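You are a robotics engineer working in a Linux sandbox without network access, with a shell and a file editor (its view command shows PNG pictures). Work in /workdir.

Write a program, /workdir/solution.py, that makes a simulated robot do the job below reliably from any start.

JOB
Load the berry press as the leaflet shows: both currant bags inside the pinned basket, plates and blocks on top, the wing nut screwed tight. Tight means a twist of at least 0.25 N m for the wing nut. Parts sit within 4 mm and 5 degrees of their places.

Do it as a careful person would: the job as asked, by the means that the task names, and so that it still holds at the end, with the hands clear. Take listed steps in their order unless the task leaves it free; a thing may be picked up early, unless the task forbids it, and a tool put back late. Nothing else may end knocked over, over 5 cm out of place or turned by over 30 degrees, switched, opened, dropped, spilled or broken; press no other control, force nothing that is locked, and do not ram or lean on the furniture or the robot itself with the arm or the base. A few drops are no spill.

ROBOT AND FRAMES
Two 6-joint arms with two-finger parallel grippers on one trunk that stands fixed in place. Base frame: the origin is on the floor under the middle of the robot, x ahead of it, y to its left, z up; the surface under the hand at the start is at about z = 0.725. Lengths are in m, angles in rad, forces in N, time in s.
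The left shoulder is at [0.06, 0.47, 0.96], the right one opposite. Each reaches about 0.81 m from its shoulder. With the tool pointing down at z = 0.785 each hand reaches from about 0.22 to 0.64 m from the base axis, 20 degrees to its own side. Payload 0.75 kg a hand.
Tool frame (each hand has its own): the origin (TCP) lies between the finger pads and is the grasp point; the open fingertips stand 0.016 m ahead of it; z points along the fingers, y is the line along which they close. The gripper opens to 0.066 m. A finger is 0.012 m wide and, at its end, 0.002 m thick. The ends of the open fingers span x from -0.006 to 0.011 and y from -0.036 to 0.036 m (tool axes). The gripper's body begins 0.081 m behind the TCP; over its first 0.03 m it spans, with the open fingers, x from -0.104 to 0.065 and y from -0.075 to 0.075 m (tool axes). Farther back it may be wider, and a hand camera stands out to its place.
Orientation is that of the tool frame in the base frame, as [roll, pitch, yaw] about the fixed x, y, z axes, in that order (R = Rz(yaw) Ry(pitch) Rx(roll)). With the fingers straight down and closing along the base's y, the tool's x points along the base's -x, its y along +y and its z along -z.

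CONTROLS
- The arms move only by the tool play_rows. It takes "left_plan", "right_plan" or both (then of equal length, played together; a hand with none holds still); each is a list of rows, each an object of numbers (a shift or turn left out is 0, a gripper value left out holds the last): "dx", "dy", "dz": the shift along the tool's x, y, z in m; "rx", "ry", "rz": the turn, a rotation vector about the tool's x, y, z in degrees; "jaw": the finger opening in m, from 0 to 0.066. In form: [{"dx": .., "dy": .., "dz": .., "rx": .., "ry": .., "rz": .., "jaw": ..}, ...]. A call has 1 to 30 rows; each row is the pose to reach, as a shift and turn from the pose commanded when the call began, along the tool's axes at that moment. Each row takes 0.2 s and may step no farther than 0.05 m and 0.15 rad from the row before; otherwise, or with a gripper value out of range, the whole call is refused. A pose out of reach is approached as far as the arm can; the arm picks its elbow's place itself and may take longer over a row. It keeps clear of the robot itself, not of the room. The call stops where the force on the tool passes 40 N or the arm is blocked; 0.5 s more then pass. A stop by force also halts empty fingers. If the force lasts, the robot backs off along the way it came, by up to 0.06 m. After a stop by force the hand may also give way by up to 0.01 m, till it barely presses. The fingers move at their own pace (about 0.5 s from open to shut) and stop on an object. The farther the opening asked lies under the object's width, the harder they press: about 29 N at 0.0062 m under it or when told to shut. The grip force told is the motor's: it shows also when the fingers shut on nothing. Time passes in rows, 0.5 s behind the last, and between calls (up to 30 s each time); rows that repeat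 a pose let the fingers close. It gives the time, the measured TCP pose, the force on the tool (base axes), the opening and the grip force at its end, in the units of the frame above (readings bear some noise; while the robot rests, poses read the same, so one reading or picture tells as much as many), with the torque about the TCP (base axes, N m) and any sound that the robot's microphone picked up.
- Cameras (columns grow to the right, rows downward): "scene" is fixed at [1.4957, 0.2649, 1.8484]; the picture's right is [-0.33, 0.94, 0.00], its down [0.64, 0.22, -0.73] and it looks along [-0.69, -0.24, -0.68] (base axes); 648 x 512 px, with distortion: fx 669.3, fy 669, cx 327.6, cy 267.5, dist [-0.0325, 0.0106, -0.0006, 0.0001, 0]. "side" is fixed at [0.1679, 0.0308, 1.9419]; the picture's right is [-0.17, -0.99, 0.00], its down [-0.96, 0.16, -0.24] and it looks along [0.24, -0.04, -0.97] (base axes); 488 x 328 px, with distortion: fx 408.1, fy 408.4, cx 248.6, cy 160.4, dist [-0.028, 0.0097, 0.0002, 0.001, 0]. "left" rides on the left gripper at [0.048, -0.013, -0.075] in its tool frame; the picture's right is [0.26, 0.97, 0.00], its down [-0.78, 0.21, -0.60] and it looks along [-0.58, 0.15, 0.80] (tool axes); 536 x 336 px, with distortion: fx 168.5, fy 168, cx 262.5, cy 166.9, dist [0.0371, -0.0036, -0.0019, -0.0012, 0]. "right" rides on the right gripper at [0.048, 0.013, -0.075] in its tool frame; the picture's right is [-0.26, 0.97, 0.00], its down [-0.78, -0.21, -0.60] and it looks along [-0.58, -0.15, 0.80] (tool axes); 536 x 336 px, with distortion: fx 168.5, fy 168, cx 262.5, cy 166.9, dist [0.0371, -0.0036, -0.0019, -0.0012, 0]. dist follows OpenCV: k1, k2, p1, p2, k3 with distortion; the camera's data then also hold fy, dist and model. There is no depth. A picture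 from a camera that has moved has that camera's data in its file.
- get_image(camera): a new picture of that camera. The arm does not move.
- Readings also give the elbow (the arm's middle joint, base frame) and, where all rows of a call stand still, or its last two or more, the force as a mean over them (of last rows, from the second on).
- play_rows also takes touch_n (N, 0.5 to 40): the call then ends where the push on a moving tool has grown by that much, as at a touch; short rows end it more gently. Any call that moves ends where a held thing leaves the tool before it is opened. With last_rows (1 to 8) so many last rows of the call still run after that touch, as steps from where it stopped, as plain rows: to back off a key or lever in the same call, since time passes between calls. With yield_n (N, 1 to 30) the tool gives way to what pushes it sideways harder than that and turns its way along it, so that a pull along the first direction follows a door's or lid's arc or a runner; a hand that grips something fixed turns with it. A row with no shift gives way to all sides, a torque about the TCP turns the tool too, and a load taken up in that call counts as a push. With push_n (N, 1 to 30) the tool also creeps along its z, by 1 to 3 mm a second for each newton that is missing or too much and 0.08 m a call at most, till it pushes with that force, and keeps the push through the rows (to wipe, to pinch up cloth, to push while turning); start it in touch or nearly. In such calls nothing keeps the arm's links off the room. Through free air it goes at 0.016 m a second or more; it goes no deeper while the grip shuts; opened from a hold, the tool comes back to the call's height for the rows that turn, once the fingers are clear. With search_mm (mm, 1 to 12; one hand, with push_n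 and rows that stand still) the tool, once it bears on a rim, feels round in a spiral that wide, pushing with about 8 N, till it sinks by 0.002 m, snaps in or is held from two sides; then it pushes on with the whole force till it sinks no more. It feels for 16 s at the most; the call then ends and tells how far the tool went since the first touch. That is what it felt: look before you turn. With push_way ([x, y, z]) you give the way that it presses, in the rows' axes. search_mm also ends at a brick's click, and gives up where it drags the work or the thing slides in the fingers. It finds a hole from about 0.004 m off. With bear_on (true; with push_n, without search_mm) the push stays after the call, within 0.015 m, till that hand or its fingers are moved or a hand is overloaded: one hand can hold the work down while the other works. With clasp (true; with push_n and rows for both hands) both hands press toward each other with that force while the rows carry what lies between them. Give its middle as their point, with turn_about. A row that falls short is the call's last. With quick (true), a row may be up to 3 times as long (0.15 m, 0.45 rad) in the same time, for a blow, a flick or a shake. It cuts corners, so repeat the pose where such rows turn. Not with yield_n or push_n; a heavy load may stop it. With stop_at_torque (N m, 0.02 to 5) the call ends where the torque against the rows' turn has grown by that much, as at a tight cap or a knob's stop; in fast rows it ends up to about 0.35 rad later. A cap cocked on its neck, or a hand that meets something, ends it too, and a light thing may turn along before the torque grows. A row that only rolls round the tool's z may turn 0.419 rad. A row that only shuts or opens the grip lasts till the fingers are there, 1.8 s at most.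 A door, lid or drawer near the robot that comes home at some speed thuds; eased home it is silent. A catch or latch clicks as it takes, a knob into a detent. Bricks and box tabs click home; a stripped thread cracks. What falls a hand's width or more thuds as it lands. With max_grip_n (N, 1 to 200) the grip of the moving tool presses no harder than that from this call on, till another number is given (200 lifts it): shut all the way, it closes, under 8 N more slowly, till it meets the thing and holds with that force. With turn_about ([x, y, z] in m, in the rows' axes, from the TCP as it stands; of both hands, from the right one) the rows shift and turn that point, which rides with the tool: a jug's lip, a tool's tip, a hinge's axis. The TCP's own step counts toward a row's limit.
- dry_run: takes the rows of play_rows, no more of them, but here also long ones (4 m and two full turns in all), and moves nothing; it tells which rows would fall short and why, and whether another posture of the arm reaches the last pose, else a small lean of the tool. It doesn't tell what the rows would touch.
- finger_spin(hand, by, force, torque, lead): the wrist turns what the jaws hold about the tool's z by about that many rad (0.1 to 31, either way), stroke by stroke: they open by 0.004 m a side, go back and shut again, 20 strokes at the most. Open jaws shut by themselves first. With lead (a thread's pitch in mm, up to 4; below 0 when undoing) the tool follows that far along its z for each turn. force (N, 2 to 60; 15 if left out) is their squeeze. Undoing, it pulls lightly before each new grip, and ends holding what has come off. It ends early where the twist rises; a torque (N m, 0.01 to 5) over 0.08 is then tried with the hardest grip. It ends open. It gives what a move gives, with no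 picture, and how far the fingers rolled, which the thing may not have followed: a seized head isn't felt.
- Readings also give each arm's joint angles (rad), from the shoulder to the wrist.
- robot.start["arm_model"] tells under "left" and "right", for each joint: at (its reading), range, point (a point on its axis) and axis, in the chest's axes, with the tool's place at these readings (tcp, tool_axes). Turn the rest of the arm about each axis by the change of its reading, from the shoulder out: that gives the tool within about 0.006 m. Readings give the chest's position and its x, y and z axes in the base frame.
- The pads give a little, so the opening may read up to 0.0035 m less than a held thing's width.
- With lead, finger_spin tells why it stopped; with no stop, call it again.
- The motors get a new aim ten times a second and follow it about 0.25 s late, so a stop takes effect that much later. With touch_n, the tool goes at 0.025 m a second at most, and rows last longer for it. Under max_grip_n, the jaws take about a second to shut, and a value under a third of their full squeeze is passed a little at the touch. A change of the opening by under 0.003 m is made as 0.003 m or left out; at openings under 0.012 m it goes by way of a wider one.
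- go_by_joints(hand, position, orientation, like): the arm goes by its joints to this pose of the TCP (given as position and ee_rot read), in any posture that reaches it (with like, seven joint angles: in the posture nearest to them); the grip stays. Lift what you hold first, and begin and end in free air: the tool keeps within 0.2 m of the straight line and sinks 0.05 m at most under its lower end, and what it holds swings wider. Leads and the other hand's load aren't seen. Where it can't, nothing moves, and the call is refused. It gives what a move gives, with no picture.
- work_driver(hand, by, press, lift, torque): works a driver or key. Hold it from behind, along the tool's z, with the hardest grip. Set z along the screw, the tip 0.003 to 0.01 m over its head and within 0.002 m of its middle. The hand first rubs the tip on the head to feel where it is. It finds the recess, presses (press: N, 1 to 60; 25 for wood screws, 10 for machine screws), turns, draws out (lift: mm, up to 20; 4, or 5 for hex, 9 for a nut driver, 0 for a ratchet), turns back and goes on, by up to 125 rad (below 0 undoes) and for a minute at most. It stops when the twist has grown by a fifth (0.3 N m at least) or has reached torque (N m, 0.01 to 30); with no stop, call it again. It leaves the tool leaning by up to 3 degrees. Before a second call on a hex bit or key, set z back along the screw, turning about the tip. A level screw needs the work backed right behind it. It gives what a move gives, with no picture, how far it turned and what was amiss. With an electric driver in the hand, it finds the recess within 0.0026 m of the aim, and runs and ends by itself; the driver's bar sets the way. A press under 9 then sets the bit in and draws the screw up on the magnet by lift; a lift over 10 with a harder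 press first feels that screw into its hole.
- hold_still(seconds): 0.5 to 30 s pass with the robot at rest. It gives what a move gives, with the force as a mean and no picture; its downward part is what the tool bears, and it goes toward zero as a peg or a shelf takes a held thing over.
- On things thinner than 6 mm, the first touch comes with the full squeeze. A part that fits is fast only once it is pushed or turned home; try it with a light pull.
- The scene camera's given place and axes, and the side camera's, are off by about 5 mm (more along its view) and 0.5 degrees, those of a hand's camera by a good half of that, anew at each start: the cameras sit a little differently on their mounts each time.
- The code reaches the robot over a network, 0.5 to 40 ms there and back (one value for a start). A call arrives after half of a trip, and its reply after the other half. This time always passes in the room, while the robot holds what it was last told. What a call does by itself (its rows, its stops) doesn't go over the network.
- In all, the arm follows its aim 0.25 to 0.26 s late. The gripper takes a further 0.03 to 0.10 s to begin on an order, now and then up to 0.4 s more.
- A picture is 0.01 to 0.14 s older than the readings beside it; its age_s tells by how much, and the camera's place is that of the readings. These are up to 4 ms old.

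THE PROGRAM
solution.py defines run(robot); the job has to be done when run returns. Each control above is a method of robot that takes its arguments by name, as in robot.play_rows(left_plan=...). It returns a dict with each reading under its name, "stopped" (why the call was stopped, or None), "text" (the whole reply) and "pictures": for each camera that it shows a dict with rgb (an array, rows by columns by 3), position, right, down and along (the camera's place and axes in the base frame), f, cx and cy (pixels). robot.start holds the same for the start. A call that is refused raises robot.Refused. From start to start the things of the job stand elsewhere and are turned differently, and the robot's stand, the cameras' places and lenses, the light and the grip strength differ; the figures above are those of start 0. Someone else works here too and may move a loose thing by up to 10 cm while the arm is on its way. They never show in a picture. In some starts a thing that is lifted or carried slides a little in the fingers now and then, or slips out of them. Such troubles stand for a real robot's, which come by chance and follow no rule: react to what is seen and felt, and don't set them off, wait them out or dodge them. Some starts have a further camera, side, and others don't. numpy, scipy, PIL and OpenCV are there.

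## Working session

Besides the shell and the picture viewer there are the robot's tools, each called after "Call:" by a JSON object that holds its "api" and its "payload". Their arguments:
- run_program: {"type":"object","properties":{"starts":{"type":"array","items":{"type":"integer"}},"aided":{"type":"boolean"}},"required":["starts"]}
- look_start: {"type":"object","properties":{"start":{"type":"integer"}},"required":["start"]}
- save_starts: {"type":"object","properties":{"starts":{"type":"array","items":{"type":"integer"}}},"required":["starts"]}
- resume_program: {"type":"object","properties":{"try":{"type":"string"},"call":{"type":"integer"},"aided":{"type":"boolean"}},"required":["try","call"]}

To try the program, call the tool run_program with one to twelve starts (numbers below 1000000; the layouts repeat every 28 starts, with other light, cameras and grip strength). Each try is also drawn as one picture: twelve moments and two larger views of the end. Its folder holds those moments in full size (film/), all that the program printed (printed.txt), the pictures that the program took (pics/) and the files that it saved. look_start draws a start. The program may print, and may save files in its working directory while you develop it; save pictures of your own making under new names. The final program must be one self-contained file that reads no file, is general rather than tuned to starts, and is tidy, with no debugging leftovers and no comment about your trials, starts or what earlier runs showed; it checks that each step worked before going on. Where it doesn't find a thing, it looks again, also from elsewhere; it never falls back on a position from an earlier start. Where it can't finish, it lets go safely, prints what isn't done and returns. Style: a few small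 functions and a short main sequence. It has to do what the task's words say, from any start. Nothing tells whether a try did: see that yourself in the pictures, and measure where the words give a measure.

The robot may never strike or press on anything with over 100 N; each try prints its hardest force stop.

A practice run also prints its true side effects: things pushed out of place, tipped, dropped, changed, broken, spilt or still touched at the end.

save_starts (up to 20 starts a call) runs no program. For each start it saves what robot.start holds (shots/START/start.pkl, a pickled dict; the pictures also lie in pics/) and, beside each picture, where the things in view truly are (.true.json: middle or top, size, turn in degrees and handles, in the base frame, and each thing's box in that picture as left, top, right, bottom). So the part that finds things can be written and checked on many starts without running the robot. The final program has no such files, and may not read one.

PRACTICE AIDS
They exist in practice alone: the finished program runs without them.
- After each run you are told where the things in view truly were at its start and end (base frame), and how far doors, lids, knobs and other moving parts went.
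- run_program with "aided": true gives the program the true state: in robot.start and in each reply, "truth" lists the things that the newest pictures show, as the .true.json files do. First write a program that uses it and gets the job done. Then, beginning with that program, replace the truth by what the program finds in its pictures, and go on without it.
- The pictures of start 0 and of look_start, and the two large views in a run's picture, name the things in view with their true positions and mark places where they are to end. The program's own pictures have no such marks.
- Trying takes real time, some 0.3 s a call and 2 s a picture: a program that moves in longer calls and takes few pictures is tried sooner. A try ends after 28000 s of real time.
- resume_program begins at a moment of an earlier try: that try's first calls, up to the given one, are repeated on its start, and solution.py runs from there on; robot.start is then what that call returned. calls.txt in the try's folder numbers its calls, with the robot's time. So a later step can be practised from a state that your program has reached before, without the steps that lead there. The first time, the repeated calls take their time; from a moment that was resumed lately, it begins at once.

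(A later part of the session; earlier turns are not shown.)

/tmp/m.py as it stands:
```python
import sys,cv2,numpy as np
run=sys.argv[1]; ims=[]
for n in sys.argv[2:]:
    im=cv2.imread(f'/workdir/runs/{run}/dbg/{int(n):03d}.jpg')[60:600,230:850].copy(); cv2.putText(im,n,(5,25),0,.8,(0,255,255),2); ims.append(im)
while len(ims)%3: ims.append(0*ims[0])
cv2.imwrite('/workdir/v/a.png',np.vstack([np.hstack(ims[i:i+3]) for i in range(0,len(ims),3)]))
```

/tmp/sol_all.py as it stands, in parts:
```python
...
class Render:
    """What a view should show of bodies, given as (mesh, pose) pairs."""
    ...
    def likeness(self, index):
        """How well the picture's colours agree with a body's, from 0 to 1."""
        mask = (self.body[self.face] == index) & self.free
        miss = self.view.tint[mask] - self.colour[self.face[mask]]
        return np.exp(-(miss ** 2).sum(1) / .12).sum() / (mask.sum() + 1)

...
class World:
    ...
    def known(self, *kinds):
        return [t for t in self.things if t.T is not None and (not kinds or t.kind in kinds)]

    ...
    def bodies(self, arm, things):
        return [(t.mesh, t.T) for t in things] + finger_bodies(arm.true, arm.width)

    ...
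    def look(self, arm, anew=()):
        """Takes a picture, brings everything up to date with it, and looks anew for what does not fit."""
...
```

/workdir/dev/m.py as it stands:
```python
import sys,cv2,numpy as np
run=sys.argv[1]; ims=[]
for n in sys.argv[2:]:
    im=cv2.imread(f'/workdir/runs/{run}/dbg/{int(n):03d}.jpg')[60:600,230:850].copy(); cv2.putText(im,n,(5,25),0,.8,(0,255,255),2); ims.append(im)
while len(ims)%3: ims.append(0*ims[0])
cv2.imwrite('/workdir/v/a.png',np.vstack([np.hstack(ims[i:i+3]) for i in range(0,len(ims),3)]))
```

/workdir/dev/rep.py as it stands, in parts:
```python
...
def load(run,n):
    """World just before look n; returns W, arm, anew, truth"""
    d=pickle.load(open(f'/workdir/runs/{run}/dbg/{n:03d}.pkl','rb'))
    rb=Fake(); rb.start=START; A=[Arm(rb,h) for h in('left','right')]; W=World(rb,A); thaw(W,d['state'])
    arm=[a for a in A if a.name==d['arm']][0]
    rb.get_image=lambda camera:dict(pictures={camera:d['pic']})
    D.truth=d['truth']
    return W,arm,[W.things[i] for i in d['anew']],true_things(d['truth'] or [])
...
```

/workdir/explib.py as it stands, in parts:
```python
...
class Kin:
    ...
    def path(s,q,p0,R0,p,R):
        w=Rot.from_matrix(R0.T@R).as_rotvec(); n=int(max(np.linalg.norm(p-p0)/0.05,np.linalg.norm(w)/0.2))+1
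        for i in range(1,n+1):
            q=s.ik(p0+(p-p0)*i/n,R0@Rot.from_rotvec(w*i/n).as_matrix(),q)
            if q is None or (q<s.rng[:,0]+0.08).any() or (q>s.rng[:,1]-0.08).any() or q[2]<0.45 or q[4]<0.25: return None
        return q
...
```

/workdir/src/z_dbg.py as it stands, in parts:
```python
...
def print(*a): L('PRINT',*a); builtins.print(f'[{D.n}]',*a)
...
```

```bash
cd /workdir && cat dev/t_tip.py dev/rep.py dev/pins.py dev/slides.py dev/fin.py dev/ed.py lg.py; ls dev runs | head -300 | tr '\n' ' '
```

```text
from pins import *
if not os.path.exists('/tmp/tips.pkl'):
    data=[]
    for run,ns,seat in carries('pin','02[123]_*'):
        if not seat or len(ns)<3: continue
        row=[]
        for n in ns[:3]:
            W,arm,anew,TT=load(run,n); v=W.look(arm); v.T=arm.mount
            t=min([t for k,T,t in TT if k=='pin'],key=lambda t:norm(np.array(t['centre'])-arm.true[:3,3]))
            row.append((v.K,v.T,v.rgb.astype('f2'),v.valid,arm.in_hand,t['tilt'],n))
        data.append((run[-3:],row))
    pickle.dump(data,open('/tmp/tips.pkl','wb'))
data=pickle.load(open('/tmp/tips.pkl','rb'))
def mk(r):
    v=View.__new__(View); v.K,v.T,v.rgb,v.valid=r[0],r[1],r[2].astype('f4'),r[3]; v.tint=tint(v.rgb); return v
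A=np.arange(-40,41)
def score(v,in_hand):
    poses=np.array([pose(PAD)@turn(y=a*DEG)@pose(-PAD)@in_hand for a in A])
    def at(points): return pick(v.tint,v.project(apply(poses,MM*np.array(points,float))))
    best=np.full(len(A),-9.)
    for dx in (-1.5,-.75,0,.75,1.5):
        o=np.array([dx,0,0])
        inside=at(o+[(x,0,z) for z,w in ((2.5,.3),(4,.7),(6,1.2),(8,1.6),(11,1.8)) for x in (-w,0,w)])
        shaft=np.median(at(o+[(x,0,z) for z in (12,15,18,21) for x in (-1.5,0,1.5)]),1)[:,None]
        beyond=at(o+[(x,0,z) for z in (-1.5,-3,-5) for x in (-1,0,1)])
        beside=at(o+[(s*x,0,z) for z,x in ((0,2.5),(2,3),(4,3.6),(6,4.2)) for s in (1,-1)])
        like=lambda c:np.exp(-((c-shaft)**2).sum(2)/S**2).mean(1)
        plain=np.exp(-(norm(shaft[:,0]-tint(np.array(C)),axis=1)/.4)**2)
        best=np.maximum(best,(like(inside)-.5*like(beyond)-.5*like(beside))*plain)
    return best
C=(.75,.68,.65)
for S in ():
    res=[]
    for run,row in data:
        sc=[score(mk(r),r[4]) for r in row]
        res.append([A[s.argmax()] for s in sc]+[A[(sc[1]+sc[2]).argmax()],row[1][5],int(run)])
    res=np.array(res); print(S,'off>5 per column',(np.abs(res[:,:4])>5).sum(0),len(res),'med',np.median(res[:,:4],0),'mad',np.median(np.abs(res[:,:4]-np.median(res[:,:4],0)),0)); print([r.tolist() for r in res if (abs(r[1:4])>5).any()])
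S=.17
out=[]
for run,row in data:
    if row[1][5]>60: continue
    s=score(mk(row[1]),row[1][4]); out.append((int(run),row[1][5],int(A[s.argmax()]),round(float(s.max()),2),round(float(s[37:45].max()),2)))
print([o for o in out if abs(o[2])>3]); o=np.array(out); print(np.percentile(o[:,4],[5,25,50,75]))
from lib import *
exec(open('/workdir/src/z_dbg.py').read().split('def freeze')[0].split('_look=World.look')[0].replace("def print(*a)","def _p(*a)"))
exec('def freeze'+open('/workdir/src/z_dbg.py').read().split('def freeze')[1].split('def traced')[0])
class Fake: pass
START=pickle.load(open('/workdir/shots/0/start.pkl','rb'))
def load(run,n):
    """World just before look n; returns W, arm, anew, truth"""
    d=pickle.load(open(f'/workdir/runs/{run}/dbg/{n:03d}.pkl','rb'))
    rb=Fake(); rb.start=START; A=[Arm(rb,h) for h in('left','right')]; W=World(rb,A); thaw(W,d['state'])
    arm=[a for a in A if a.name==d['arm']][0]
    rb.get_image=lambda camera:dict(pictures={camera:d['pic']})
    D.truth=d['truth']
    return W,arm,[W.things[i] for i in d['anew']],true_things(d['truth'] or [])
def trace_identify(W,TT):
    ident=W.identify
    def identify(*a):
        f=ident(*a)
        if f.T is not None:
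            m=apply(f.T,SHAPES[f.kind].middle[None])[0]; d=min([(norm((apply(P,SHAPES[k].middle[None])[0]-m)[:2]),k) for k,P,_ in TT] or [(0,'')])
            print('   id',f.kind,m[:2].round(3),round(f.score,2),round(f.gain),f.whole,'near',d[1],round(d[0]*1000))
        return f
    W.identify=identify
def crop(view,bodies,centre,radius,z=4):
    part=view.window(centre,radius); return overlay(part,bodies,z)
def chain(run,n0,n1,each):
    """replays looks n0..n1 with the present code; load is set as in the recorded states"""
    W,arm,anew,TT=load(run,n0)
    for n in range(n0,n1+1):
        W2,a2,anew,TT=load(run,n); arm=[a for a in W.arms if a.name==a2.name][0]
        arm.read,arm.width,arm.robot=a2.read,a2.width,a2.robot
        if a2.load and not arm.load:
            arm.load=W.things[W2.things.index(a2.load)]; each('grip',W,arm,a2,TT)
        if not a2.load and arm.load: W.loosen(arm.load,arm.load.T,spread(1.5,2)); arm.load=None
        v=W.look(arm,[W.things[W2.things.index(t)] for t in anew]); each(n,W,arm,v,TT)
def truth_of(t,TT):
    c=[(T,tt) for k,T,tt in TT if k==t.kind]
    return min(c,key=lambda T:norm((T[0]-t.T)[:3,3])) if c else (None,None)
from rep import *
import sys,re
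def carries(kind,pat='02[123]_*'):
    """(run, [looks with this load], seat?)"""
    out=[]
    for run in sorted(glob.glob('/workdir/runs/'+pat)):
        cur=None
        for l in open(run+'/log.txt'):
            if l.startswith('>> take'):
                cur=[]
                if l.split()[3]==kind: out.append((os.path.basename(run),cur,'seat None' not in l))
            m=re.match(r' *(\d+) c\d+',l)
            if m and cur is not None and '*' in l: cur.append(int(m[1]))
    return [o for o in out if o[1]]
if __name__=='__main__':
    ims=[]
    for run,ns,seat in carries('pin','02[23]_*'):
        if not seat or len(ns)<3: continue
        n=ns[1]; W,arm,anew,TT=load(run,n); v=View(arm.robot.get_image(arm.name)['pictures'][arm.name],arm.grey); v.T=arm.mount
        u=v.project(apply(arm.in_hand,np.array([[0,0,.025]])))[0].astype(int)
        im=np.pad((v.rgb[...,::-1]*130).clip(0,255).astype('u1'),((70,70),(70,70),(0,0)))[u[1]+70-55:u[1]+70+55,u[0]+70-25:u[0]+70+25]
        im=cv2.resize(im,None,fx=3,fy=3,interpolation=cv2.INTER_CUBIC); tip=v.project(apply(arm.in_hand,np.zeros((1,3))))[0]-u+[25,55]
        cv2.line(im,(0,int(tip[1]*3)),(15,int(tip[1]*3)),(0,255,0),1); tt=truth_of(arm.load,TT)[1]
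        t=min([t for k,T,t in TT if k=='pin'],key=lambda t:norm(np.array(t['centre'])-arm.true[:3,3]))
        cv2.putText(im,f"{run[-3:]} {n} t{t['tilt']}",(2,325),0,.5,(0,255,255),1); ims.append(im)
    print(len(ims))
    while len(ims)%12: ims.append(0*ims[0])
    cv2.imwrite('v/a.png',np.vstack([np.hstack(ims[i:i+12]) for i in range(0,len(ims),12)]))
import glob,re,os,sys,numpy as np
for run in sorted(glob.glob('/workdir/runs/'+(sys.argv[1] if len(sys.argv)>1 else '02[0-9]_*'))):
    if not os.path.exists(run+'/log.txt'): continue
    prev=None; out=[]; k=0
    for l in open(run+'/log.txt'):
        if l.startswith('>> take'): prev=None; kind=l.split()[3]; k=0
        if 'left the tool' in l and l.startswith('STOP'): out.append(f'SLIP-{kind}@{n}#{k}'+re.search(r'row \d+',l)[0])
        m=re.match(r' *(\d+) c\d+',l)
        if m: n=int(m[1])
        h=re.search(r'hand \(([^)]*)\)',l)
        if m and h:
            v=np.array(h[1].split(),float); g=re.search(r'goal \(([^)]*)\)',l); z=float(g[1].split()[2]) if g else 0
            d=v-(prev if prev is not None else 0)
            if (np.linalg.norm(d[:3])>5 or np.linalg.norm(d[3:])>5): out.append(f'{kind}@{n}#{k}z{z:.0f}{np.round(d).astype(int).tolist()}'.replace(' ',''))
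            prev=v; k+=1
    print(run[-12:],*out)
from rep import *
import sys,glob
def rel(TT):
    P=[T for k,T,_ in TT if k=='press']
    if not P: return 'no press'
    out=[]
    for k,T,t in sorted(TT,key=lambda x:list(COUNTS).index(x[0])):
        R=inv(P[0])@T
        if k in('press','leaflet','holder') or norm(R[:2,3])>.1: continue
        y=(t['yaw']-heading(P[0])/DEG+90)%180-90
        c=apply(inv(P[0]),np.array([t['centre']]))[0]*1000
        out.append(f"{k[:3]}({R[0,3]*1000:.0f},{R[1,3]*1000:.0f},{c[2]:.0f};{y:.0f},{t.get('tilt',0):.0f})")
    return ' '.join(out)
if __name__=='__main__':
    run=sys.argv[1]
    ns=sorted(int(f[-7:-4]) for f in glob.glob(f'runs/{run}/dbg/*.pkl'))
    for n in ([int(a) for a in sys.argv[2:]] or ns[-1:]):
        d=pickle.load(open(f'runs/{run}/dbg/{n:03d}.pkl','rb')); print(n,rel(true_things(d['truth'])))
def sub(f,a,b,cnt=1):
    f=f if '/' in f else __import__('glob').glob('/workdir/src/'+f+'_*.py')[0]
    s=open(f).read(); assert a in s,(f,a); open(f,'w').write(s.replace(a,b,cnt))
def between(f,a,b,new):
    f=f if '/' in f else __import__('glob').glob('/workdir/src/'+f+'_*.py')[0]
    s=open(f).read(); i=s.index(a); j=s.index(b,i) if b else len(s); open(f,'w').write(s[:i]+new+s[j:])
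import pickle,numpy as np,cv2
from mont import mont
def load(run): return pickle.load(open(f'runs/{run}/log.pkl','rb'))
def views(run):
    out=[];last=None
    for n,k,o,cmd,t in load(run):
        if 'left_position' in o: last=o
        if n=='get_image': out.append(dict(cam=k['camera'],pic=o['pictures'][k['camera']],target=o.get('target'),read=last,truth=o.get('truth'),run=run))
    return out
def bgr(v): return v['pic']['rgb'][...,::-1].copy()
dev: ba.py ba_finger.py cols.py ed.py err.py errs.pkl fin.py inhand.py init_views.py inst.pkl lay.py lib.py m.py models0.py params.json pins.py plot.py rep.py show.py slides.py sr.py sr2.py t1.py t2.py t3.py t_bias.py t_det.py t_err.py t_err2.py t_lag.py t_pin.py t_plan.py t_rel.py t_route.py t_seq.py t_sp.py t_sp2.py t_tip.py t_x.py views.pkl vis0.py  runs: 002_start1 004_start1 005_start1 005_start5 006_start9 007_start8 009_start12 009_start22 010_start1 010_start12 011_start1 012_start1 014_start0 014_start15 014_start17 014_start21 014_start26 014_start7 015_start21 016_start21 017_start21 018_start21 019_start21 020_start10 020_start49 021_start112 021_start113 021_start114 021_start115 021_start116 021_start117 021_start118 021_start119 022_start120 022_start121 022_start122 022_start123 022_start124 022_start125 022_start126 022_start127 022_start128 022_start129 022_start130 022_start131 023_start132 023_start133 023_start134 023_start135 023_start136 023_start137 023_start138 023_start139 023_start140 023_start141 023_start142 023_start143 
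```

```bash
cd /workdir && cp -r src /tmp/src_023 && python dev/slides.py '02[123]_*' && ./lg 023_start137 118 140
```

```text
021_start112 black@76#0z0[-5,2,-3,-3,0,4]
021_start113
021_start114
021_start115
021_start116 SLIP-press@44#0row 1 SLIP-pin@114#1row 10
021_start117
021_start118
021_start119 SLIP-plate@115#0row 3 SLIP-plate@119#0row 3
022_start120
022_start121
022_start122
022_start123
022_start124
022_start125 black@68#0z0[-4,-4,3,1,-2,0] black@69#1z102[-6,1,-1,0,-4,-1] black@71#3z85[-6,-1,1,1,-3,-1] black@72#4z74[-11,-1,-1,0,-6,2] black@73#5z77[-9,-2,-1,1,-4,2] black@74#6z78[-7,-2,-1,0,-3,3] green@94#6z72[5,0,-1,0,4,0] green@154#1z102[-1,-1,5,0,-2,0] green@182#2z76[-4,0,5,1,-3,1]
022_start126 bag@101#5z8[-5,0,-1,0,-4,0] bag@293#6z9[-5,-1,-2,0,-4,1] bag@294#7z8[-5,0,-2,0,-4,0] bag@335#6z8[-6,0,-3,0,-5,0] bag@411#0z0[-6,1,-2,0,-3,0]
022_start127 green@79#0z0[-6,-1,-3,4,0,-4]
022_start128
022_start129
022_start130
022_start131
023_start132 SLIP-pin@84#0row 5
023_start133 black@48#1z102[5,0,2,0,3,0]
023_start134
023_start135
023_start136
023_start137
023_start138
023_start139
023_start140
023_start141
023_start142 black@89#1z102[-4,1,6,-1,-3,0]
023_start143
118 l [400 -65 155] w14.3 *pin:.13 hand (-0.2 -1.2 0.0 0.1 -0.3 -0.1) goal (1.9 -1.1 3.2 -0.4 -0.6 0.1)
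>> let_go c283 
119 l [401 -64 206] w36.2
>> install c286 
>> correction c286 
120 l [386 17 252] w66.0
121 l [404 41 246] w66.0
 seat pin 1 .40 est(-76.3 0.8 93.0 -0.3 -1.2 79.4) true(-77.4 0.0 92.5 0.0 0.0 79.0) tilt 0
 seat pin 0 .85 est(78.2 2.8 94.3 -0.3 -1.0 160.2) true(91.5 -12.2 42.5 16.7 -118.7 -118.7) tilt 90
122 r [ 565 -259 180] w65.9
>> take c295 plate right cost 0.6 seat (1, 0) contact [-12. 29. 22.] toolz [0.34, -0.0, -0.94] spare 0.016 rough False
123 r [ 585 -278 82] w29.9
124 r [ 583 -279 49] w29.9
125 r [ 584 -277 60] w13.0 *pla:.53 hand (0.4 -0.5 -0.1 0.3 -0.2 0.4)
>> lower c303 
126 r [358 -14 200] w13.0 *pla:.45 hand (0.4 -0.5 -0.1 0.4 -0.2 0.4) goal (-12.2 0.1 62.9 0.2 0.1 0.0)
127 r [368 -14 179] w13.0 *pla:.50 hand (0.4 -0.5 -0.1 0.4 -0.2 0.4) goal (-2.6 -0.4 42.3 -0.1 0.1 -0.0)
128 r [370 -13 170] w13.0 *pla:.51 hand (0.4 -0.5 -0.1 0.4 -0.2 0.4) goal (0.3 0.0 33.6 -0.1 -0.2 0.1)
129 r [370 -13 157] w13.0 *pla:.53 hand (0.4 -0.5 -0.1 0.4 -0.2 0.4) goal (0.3 0.1 20.7 -0.1 -0.0 0.1)
130 r [370 -14 145] w13.0 *pla:.49 hand (0.4 -0.5 -0.1 0.4 -0.2 0.4) goal (0.2 -0.1 8.8 -0.0 -0.2 -0.1)
131 r [371 -12 138] w13.0 *pla:.51 hand (0.4 -0.5 -0.1 0.4 -0.2 0.4) goal (1.1 1.4 2.1 0.6 -0.4 -0.1)
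132 r [371 -13 138] w13.0 *pla:.54 hand (0.4 -0.5 -0.1 0.4 -0.2 0.4) goal (1.1 1.2 1.8 0.5 -0.3 -0.1)
133 r [371 -13 138] w13.0 *pla:.54 hand (0.4 -0.5 -0.1 0.4 -0.2 0.4) goal (1.1 1.1 1.8 0.5 -0.3 -0.1)
>> let_go c319 
134 r [372 -14 189] w19.0
>> install c322 
>> correction c322 
135 r [379 -21 248] w66.0
136 r [386 2 249] w66.0
 seat plate 1 .46 est(-0.0 1.5 106.8 0.8 1.1 -179.9) true(-0.6 0.4 106.5 0.0 0.0 180.0) tilt 0
137 r [ 366 -365 182] w66.0
>> take c328 plate right cost 1.8 seat (0, 0) contact [18. 29. 22.] toolz [-0.17, 0.0, -0.98] spare 0.016 rough False
138 r [ 332 -361 84] w30.0
139 r [ 334 -360 52] w30.0
140 r [ 339 -356 64] w13.0 *pla:.47 hand (-2.6 -0.0 0.4 0.4 -0.6 -0.5)
>> lower c337 
```

```bash
cd /workdir && ./lg 023_start137 100 119; python dev/m.py 023_start137 111 112 113 114 115 116 117 118 120
```

```text
100 l [378 326 171] w65.5
>> take c238 pin left cost 3.2 seat None contact [ 0. 0. 51.] toolz [-0.1, -0.99, -0.0] spare 0.016 rough True
101 l [362 325 70] w31.4
102 l [364 323 38] w31.4
103 l [364 323 48] w14.4 *pin:.27 hand (-0.0 -0.1 1.1 0.2 -1.0 0.7)
>> lower c247 
104 l [472 331 48] w14.3 *pin:.24 hand (-0.0 -0.1 1.1 0.2 -1.0 0.7) goal (-1.5 -2.1 29.7 -0.0 0.5 0.1)
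105 l [472 332 29] w14.3 *pin:.24 hand (-0.0 -0.1 1.1 0.2 -1.0 0.7) goal (-1.8 -0.9 10.5 -0.1 0.3 0.1)
106 l [473 332 18] w14.3 *pin:.24 hand (-0.0 -0.1 1.1 0.2 -1.0 0.7) goal (-0.7 -0.4 -0.6 -0.0 -0.0 0.1)
>> let_go c254 
107 l [472 332 67] w36.2
>> install c257 
>> correction c257 
108 l [386 19 246] w66.0
109 l [404 41 245] w66.0
 seat pin 1 .40 est(-76.5 1.2 92.5 -0.4 -0.8 79.4) true(-77.3 1.0 92.5 0.0 0.0 80.0) tilt 0
110 l [480 330 169] w66.0
>> take c265 pin left cost 2.0 seat (0, 160) contact [ 0. 0. 52.] toolz [-0.0, -0.84, -0.54] spare 0.016 rough False
111 l [480 331 65] w32.0
112 l [479 332 34] w32.0
113 l [479 333 40] w14.3 *pin:.35 hand (-0.1 -1.3 -1.0 -0.1 0.6 0.1)
>> lower c273 
114 l [399 -63 210] w14.3 *pin:.27 hand (-0.2 -1.2 0.0 0.1 -0.3 -0.1) goal (-0.2 0.3 58.5 -0.7 -0.3 0.5)
115 l [398 -64 197] w14.3 *pin:.26 hand (-0.2 -1.2 0.0 0.1 -0.3 -0.1) goal (-0.9 -0.1 44.8 -0.1 0.1 0.1)
116 l [399 -64 184] w14.3 *pin:.26 hand (-0.2 -1.2 0.0 0.1 -0.3 -0.1) goal (-0.9 -0.4 32.0 -0.2 0.2 0.3)
117 l [399 -65 169] w14.3 *pin:.22 hand (-0.2 -1.2 0.0 0.1 -0.3 -0.1) goal (-0.6 -0.8 17.1 -0.3 0.1 0.2)
118 l [400 -65 155] w14.3 *pin:.13 hand (-0.2 -1.2 0.0 0.1 -0.3 -0.1) goal (1.9 -1.1 3.2 -0.4 -0.6 0.1)
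>> let_go c283 
119 l [401 -64 206] w36.2
>> install c286 
>> correction c286 
```

View /workdir/v/a.png

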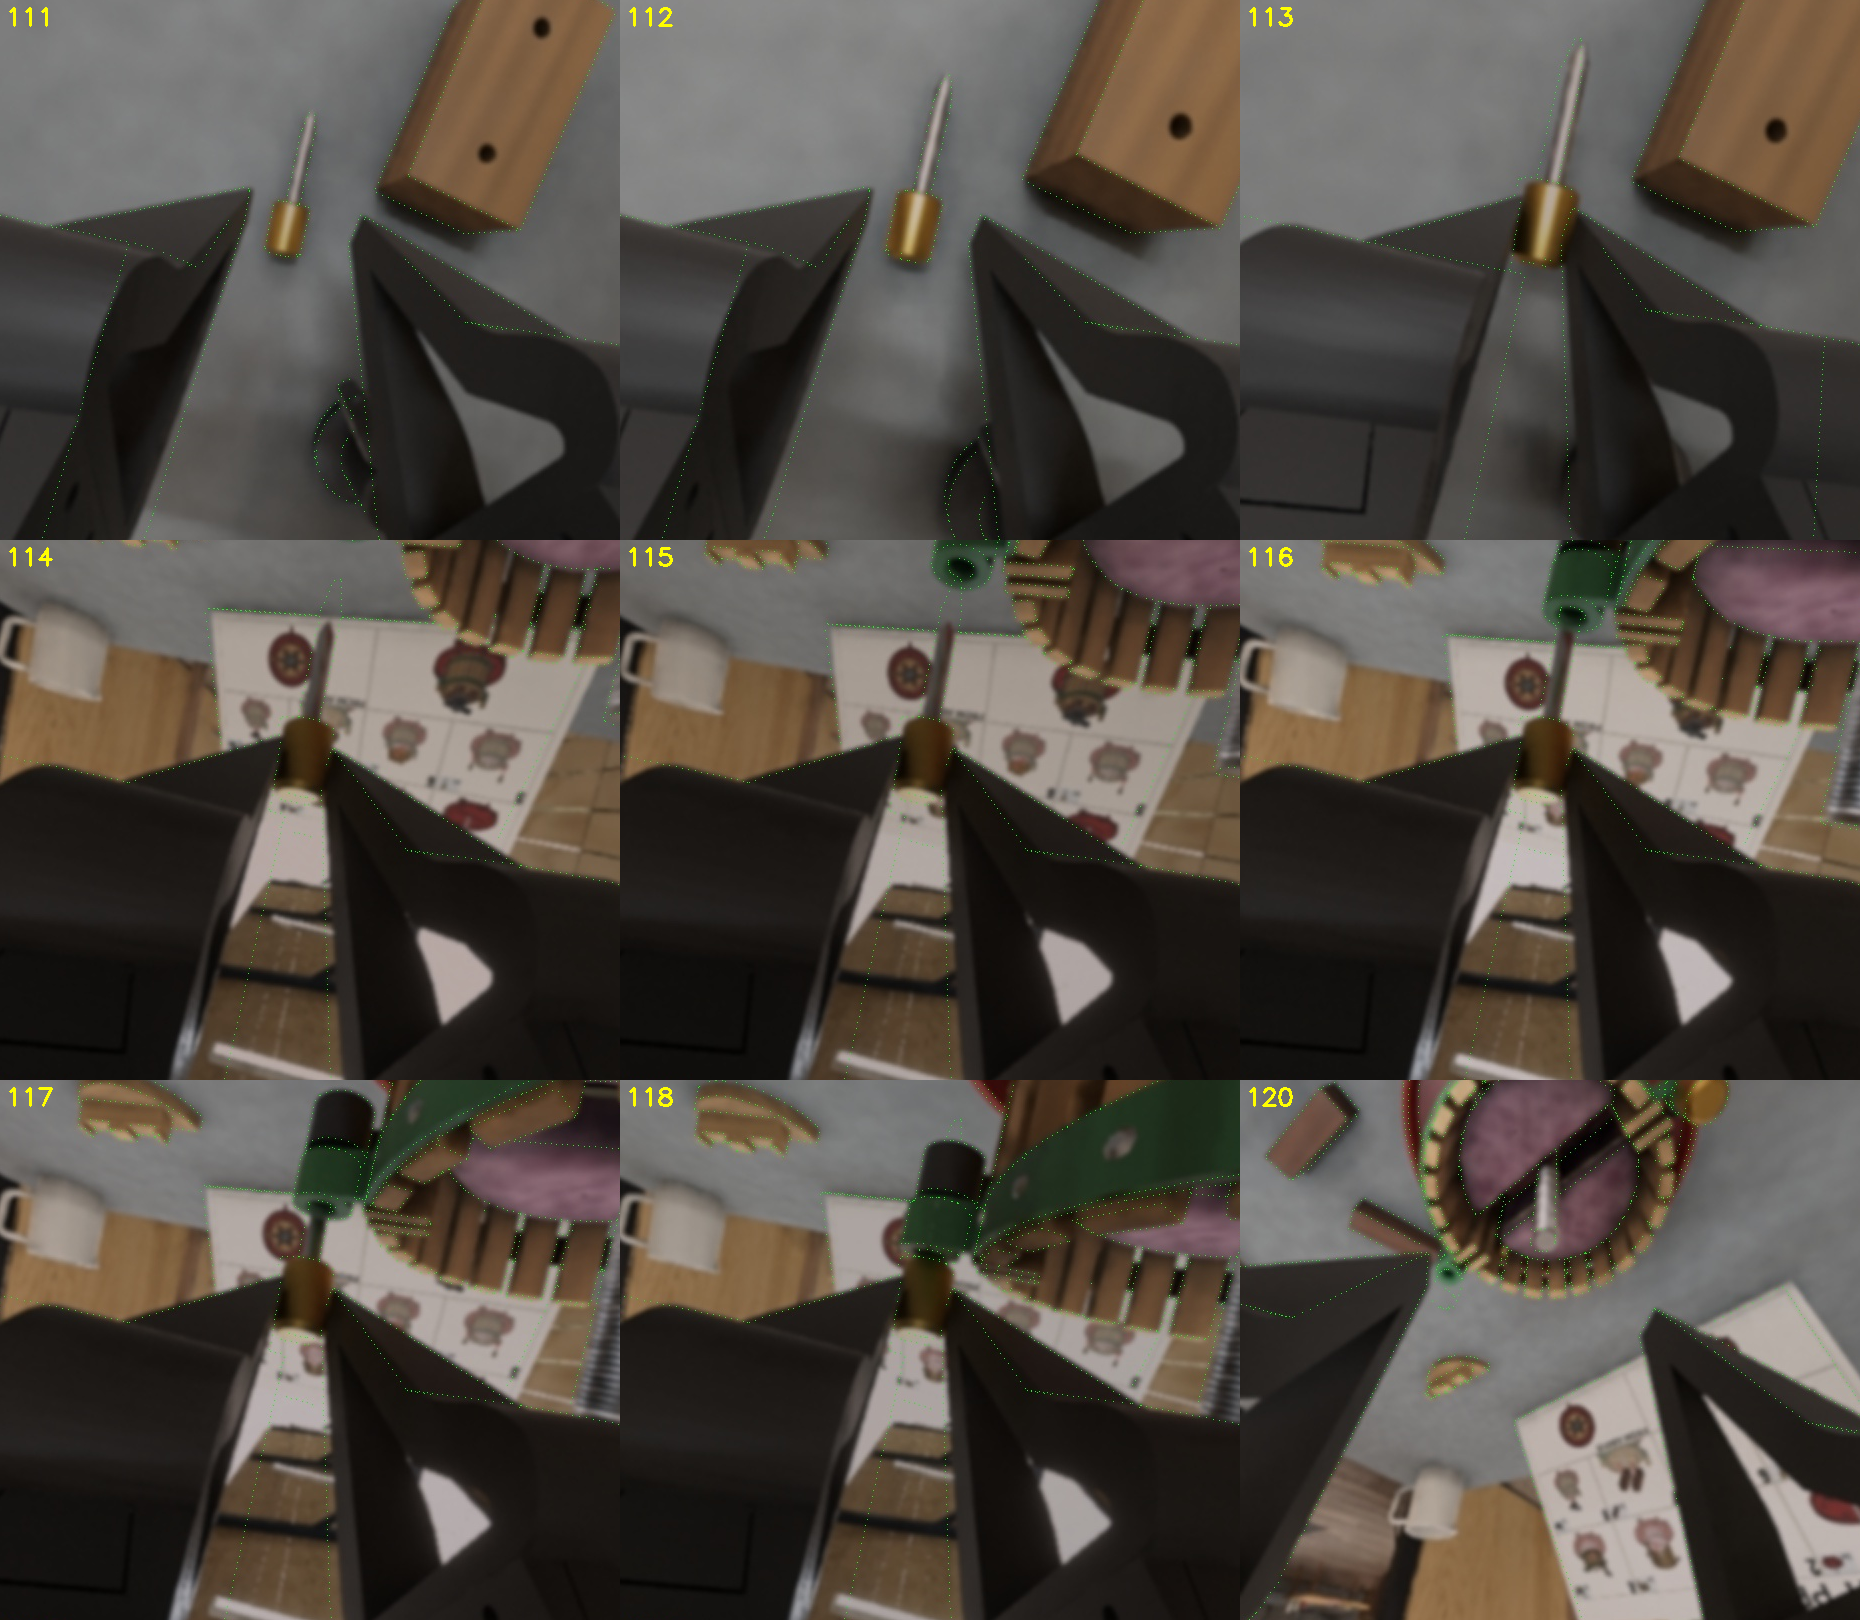

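```bash
cd /workdir && cat > dev/t_fit.py <<'E'
from rep import *
import re,collections
out=collections.defaultdict(list)
for run in sorted(glob.glob('/workdir/runs/02[23]_*')):
    L_=open(run+'/log.txt').read().split('\n'); name=os.path.basename(run)
    for i,l in enumerate(L_):
        if l.startswith('>> correction'):
            ns=[int(m[1]) for x in L_[i+1:i+3] if (m:=re.match(r' *(\d+) c\d+',x))]
            seats_=[x.split()[1:3] for x in L_[i+3:i+5] if x.startswith('   seat')]
            if len(ns)<2 or not seats_ or seats_[0][0] not in sys.argv[1:]: continue
            f=collections.defaultdict(list)
            for n in ns:
                W,arm,anew,TT=load(name,n); v=W.look(arm)
                things=W.known(); r=Render(v,W.bodies(arm,things))
                for k,s in seats_:
                    t=W.placed[k,int(s)]; f[k,s].append((round(float(t.fit),2) if t.fit is not None else -1,round(float(r.likeness(things.index(t))),2)))
            for (k,s),x in f.items(): out[k].append((max(x),x,name[-3:],ns[0]))
for k,v in out.items():
    v.sort(); print(k,len(v),'median',v[len(v)//2][0]); [print('  ',x[1:]) for x in v[:8]]
E
time ./py dev/t_fit.py pin block
```

```text
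pin 47 median (0.59, 0.51)
   ([(-1, 0.36), (-1, 0.09)], '142', 162)
   ([(-1, 0.37), (-1, 0.0)], '136', 136)
   ([(0.0, 0.0), (-1, 0.0)], '137', 120)
   ([(0.15, 0.25), (0.38, 0.3)], '139', 131)
   ([(-1, 0.36), (0.41, 0.31)], '139', 141)
   ([(-1, 0.26), (0.41, 0.32)], '139', 154)
   ([(0.53, 0.42), (-1, 0.0)], '141', 133)
   ([(0.53, 0.46), (-1, 0.56)], '133', 112)
block 40 median (0.5, 0.9)
   ([(0.27, 0.9), (0.24, 0.81)], '140', 207)
   ([(0.31, 0.89), (0.39, 0.82)], '140', 194)
   ([(0.4, 0.92), (0.33, 0.82)], '137', 160)
   ([(0.41, 0.64), (0.38, 0.91)], '139', 224)
   ([(0.41, 0.92), (0.28, 0.82)], '137', 173)
   ([(0.37, 0.92), (0.42, 0.87)], '132', 169)
   ([(0.43, 0.88), (0.42, 0.9)], '133', 162)
   ([(0.42, 0.89), (0.44, 0.86)], '135', 173)
real	1m29.980s
user	0m58.322s
sys	0m5.257s
```

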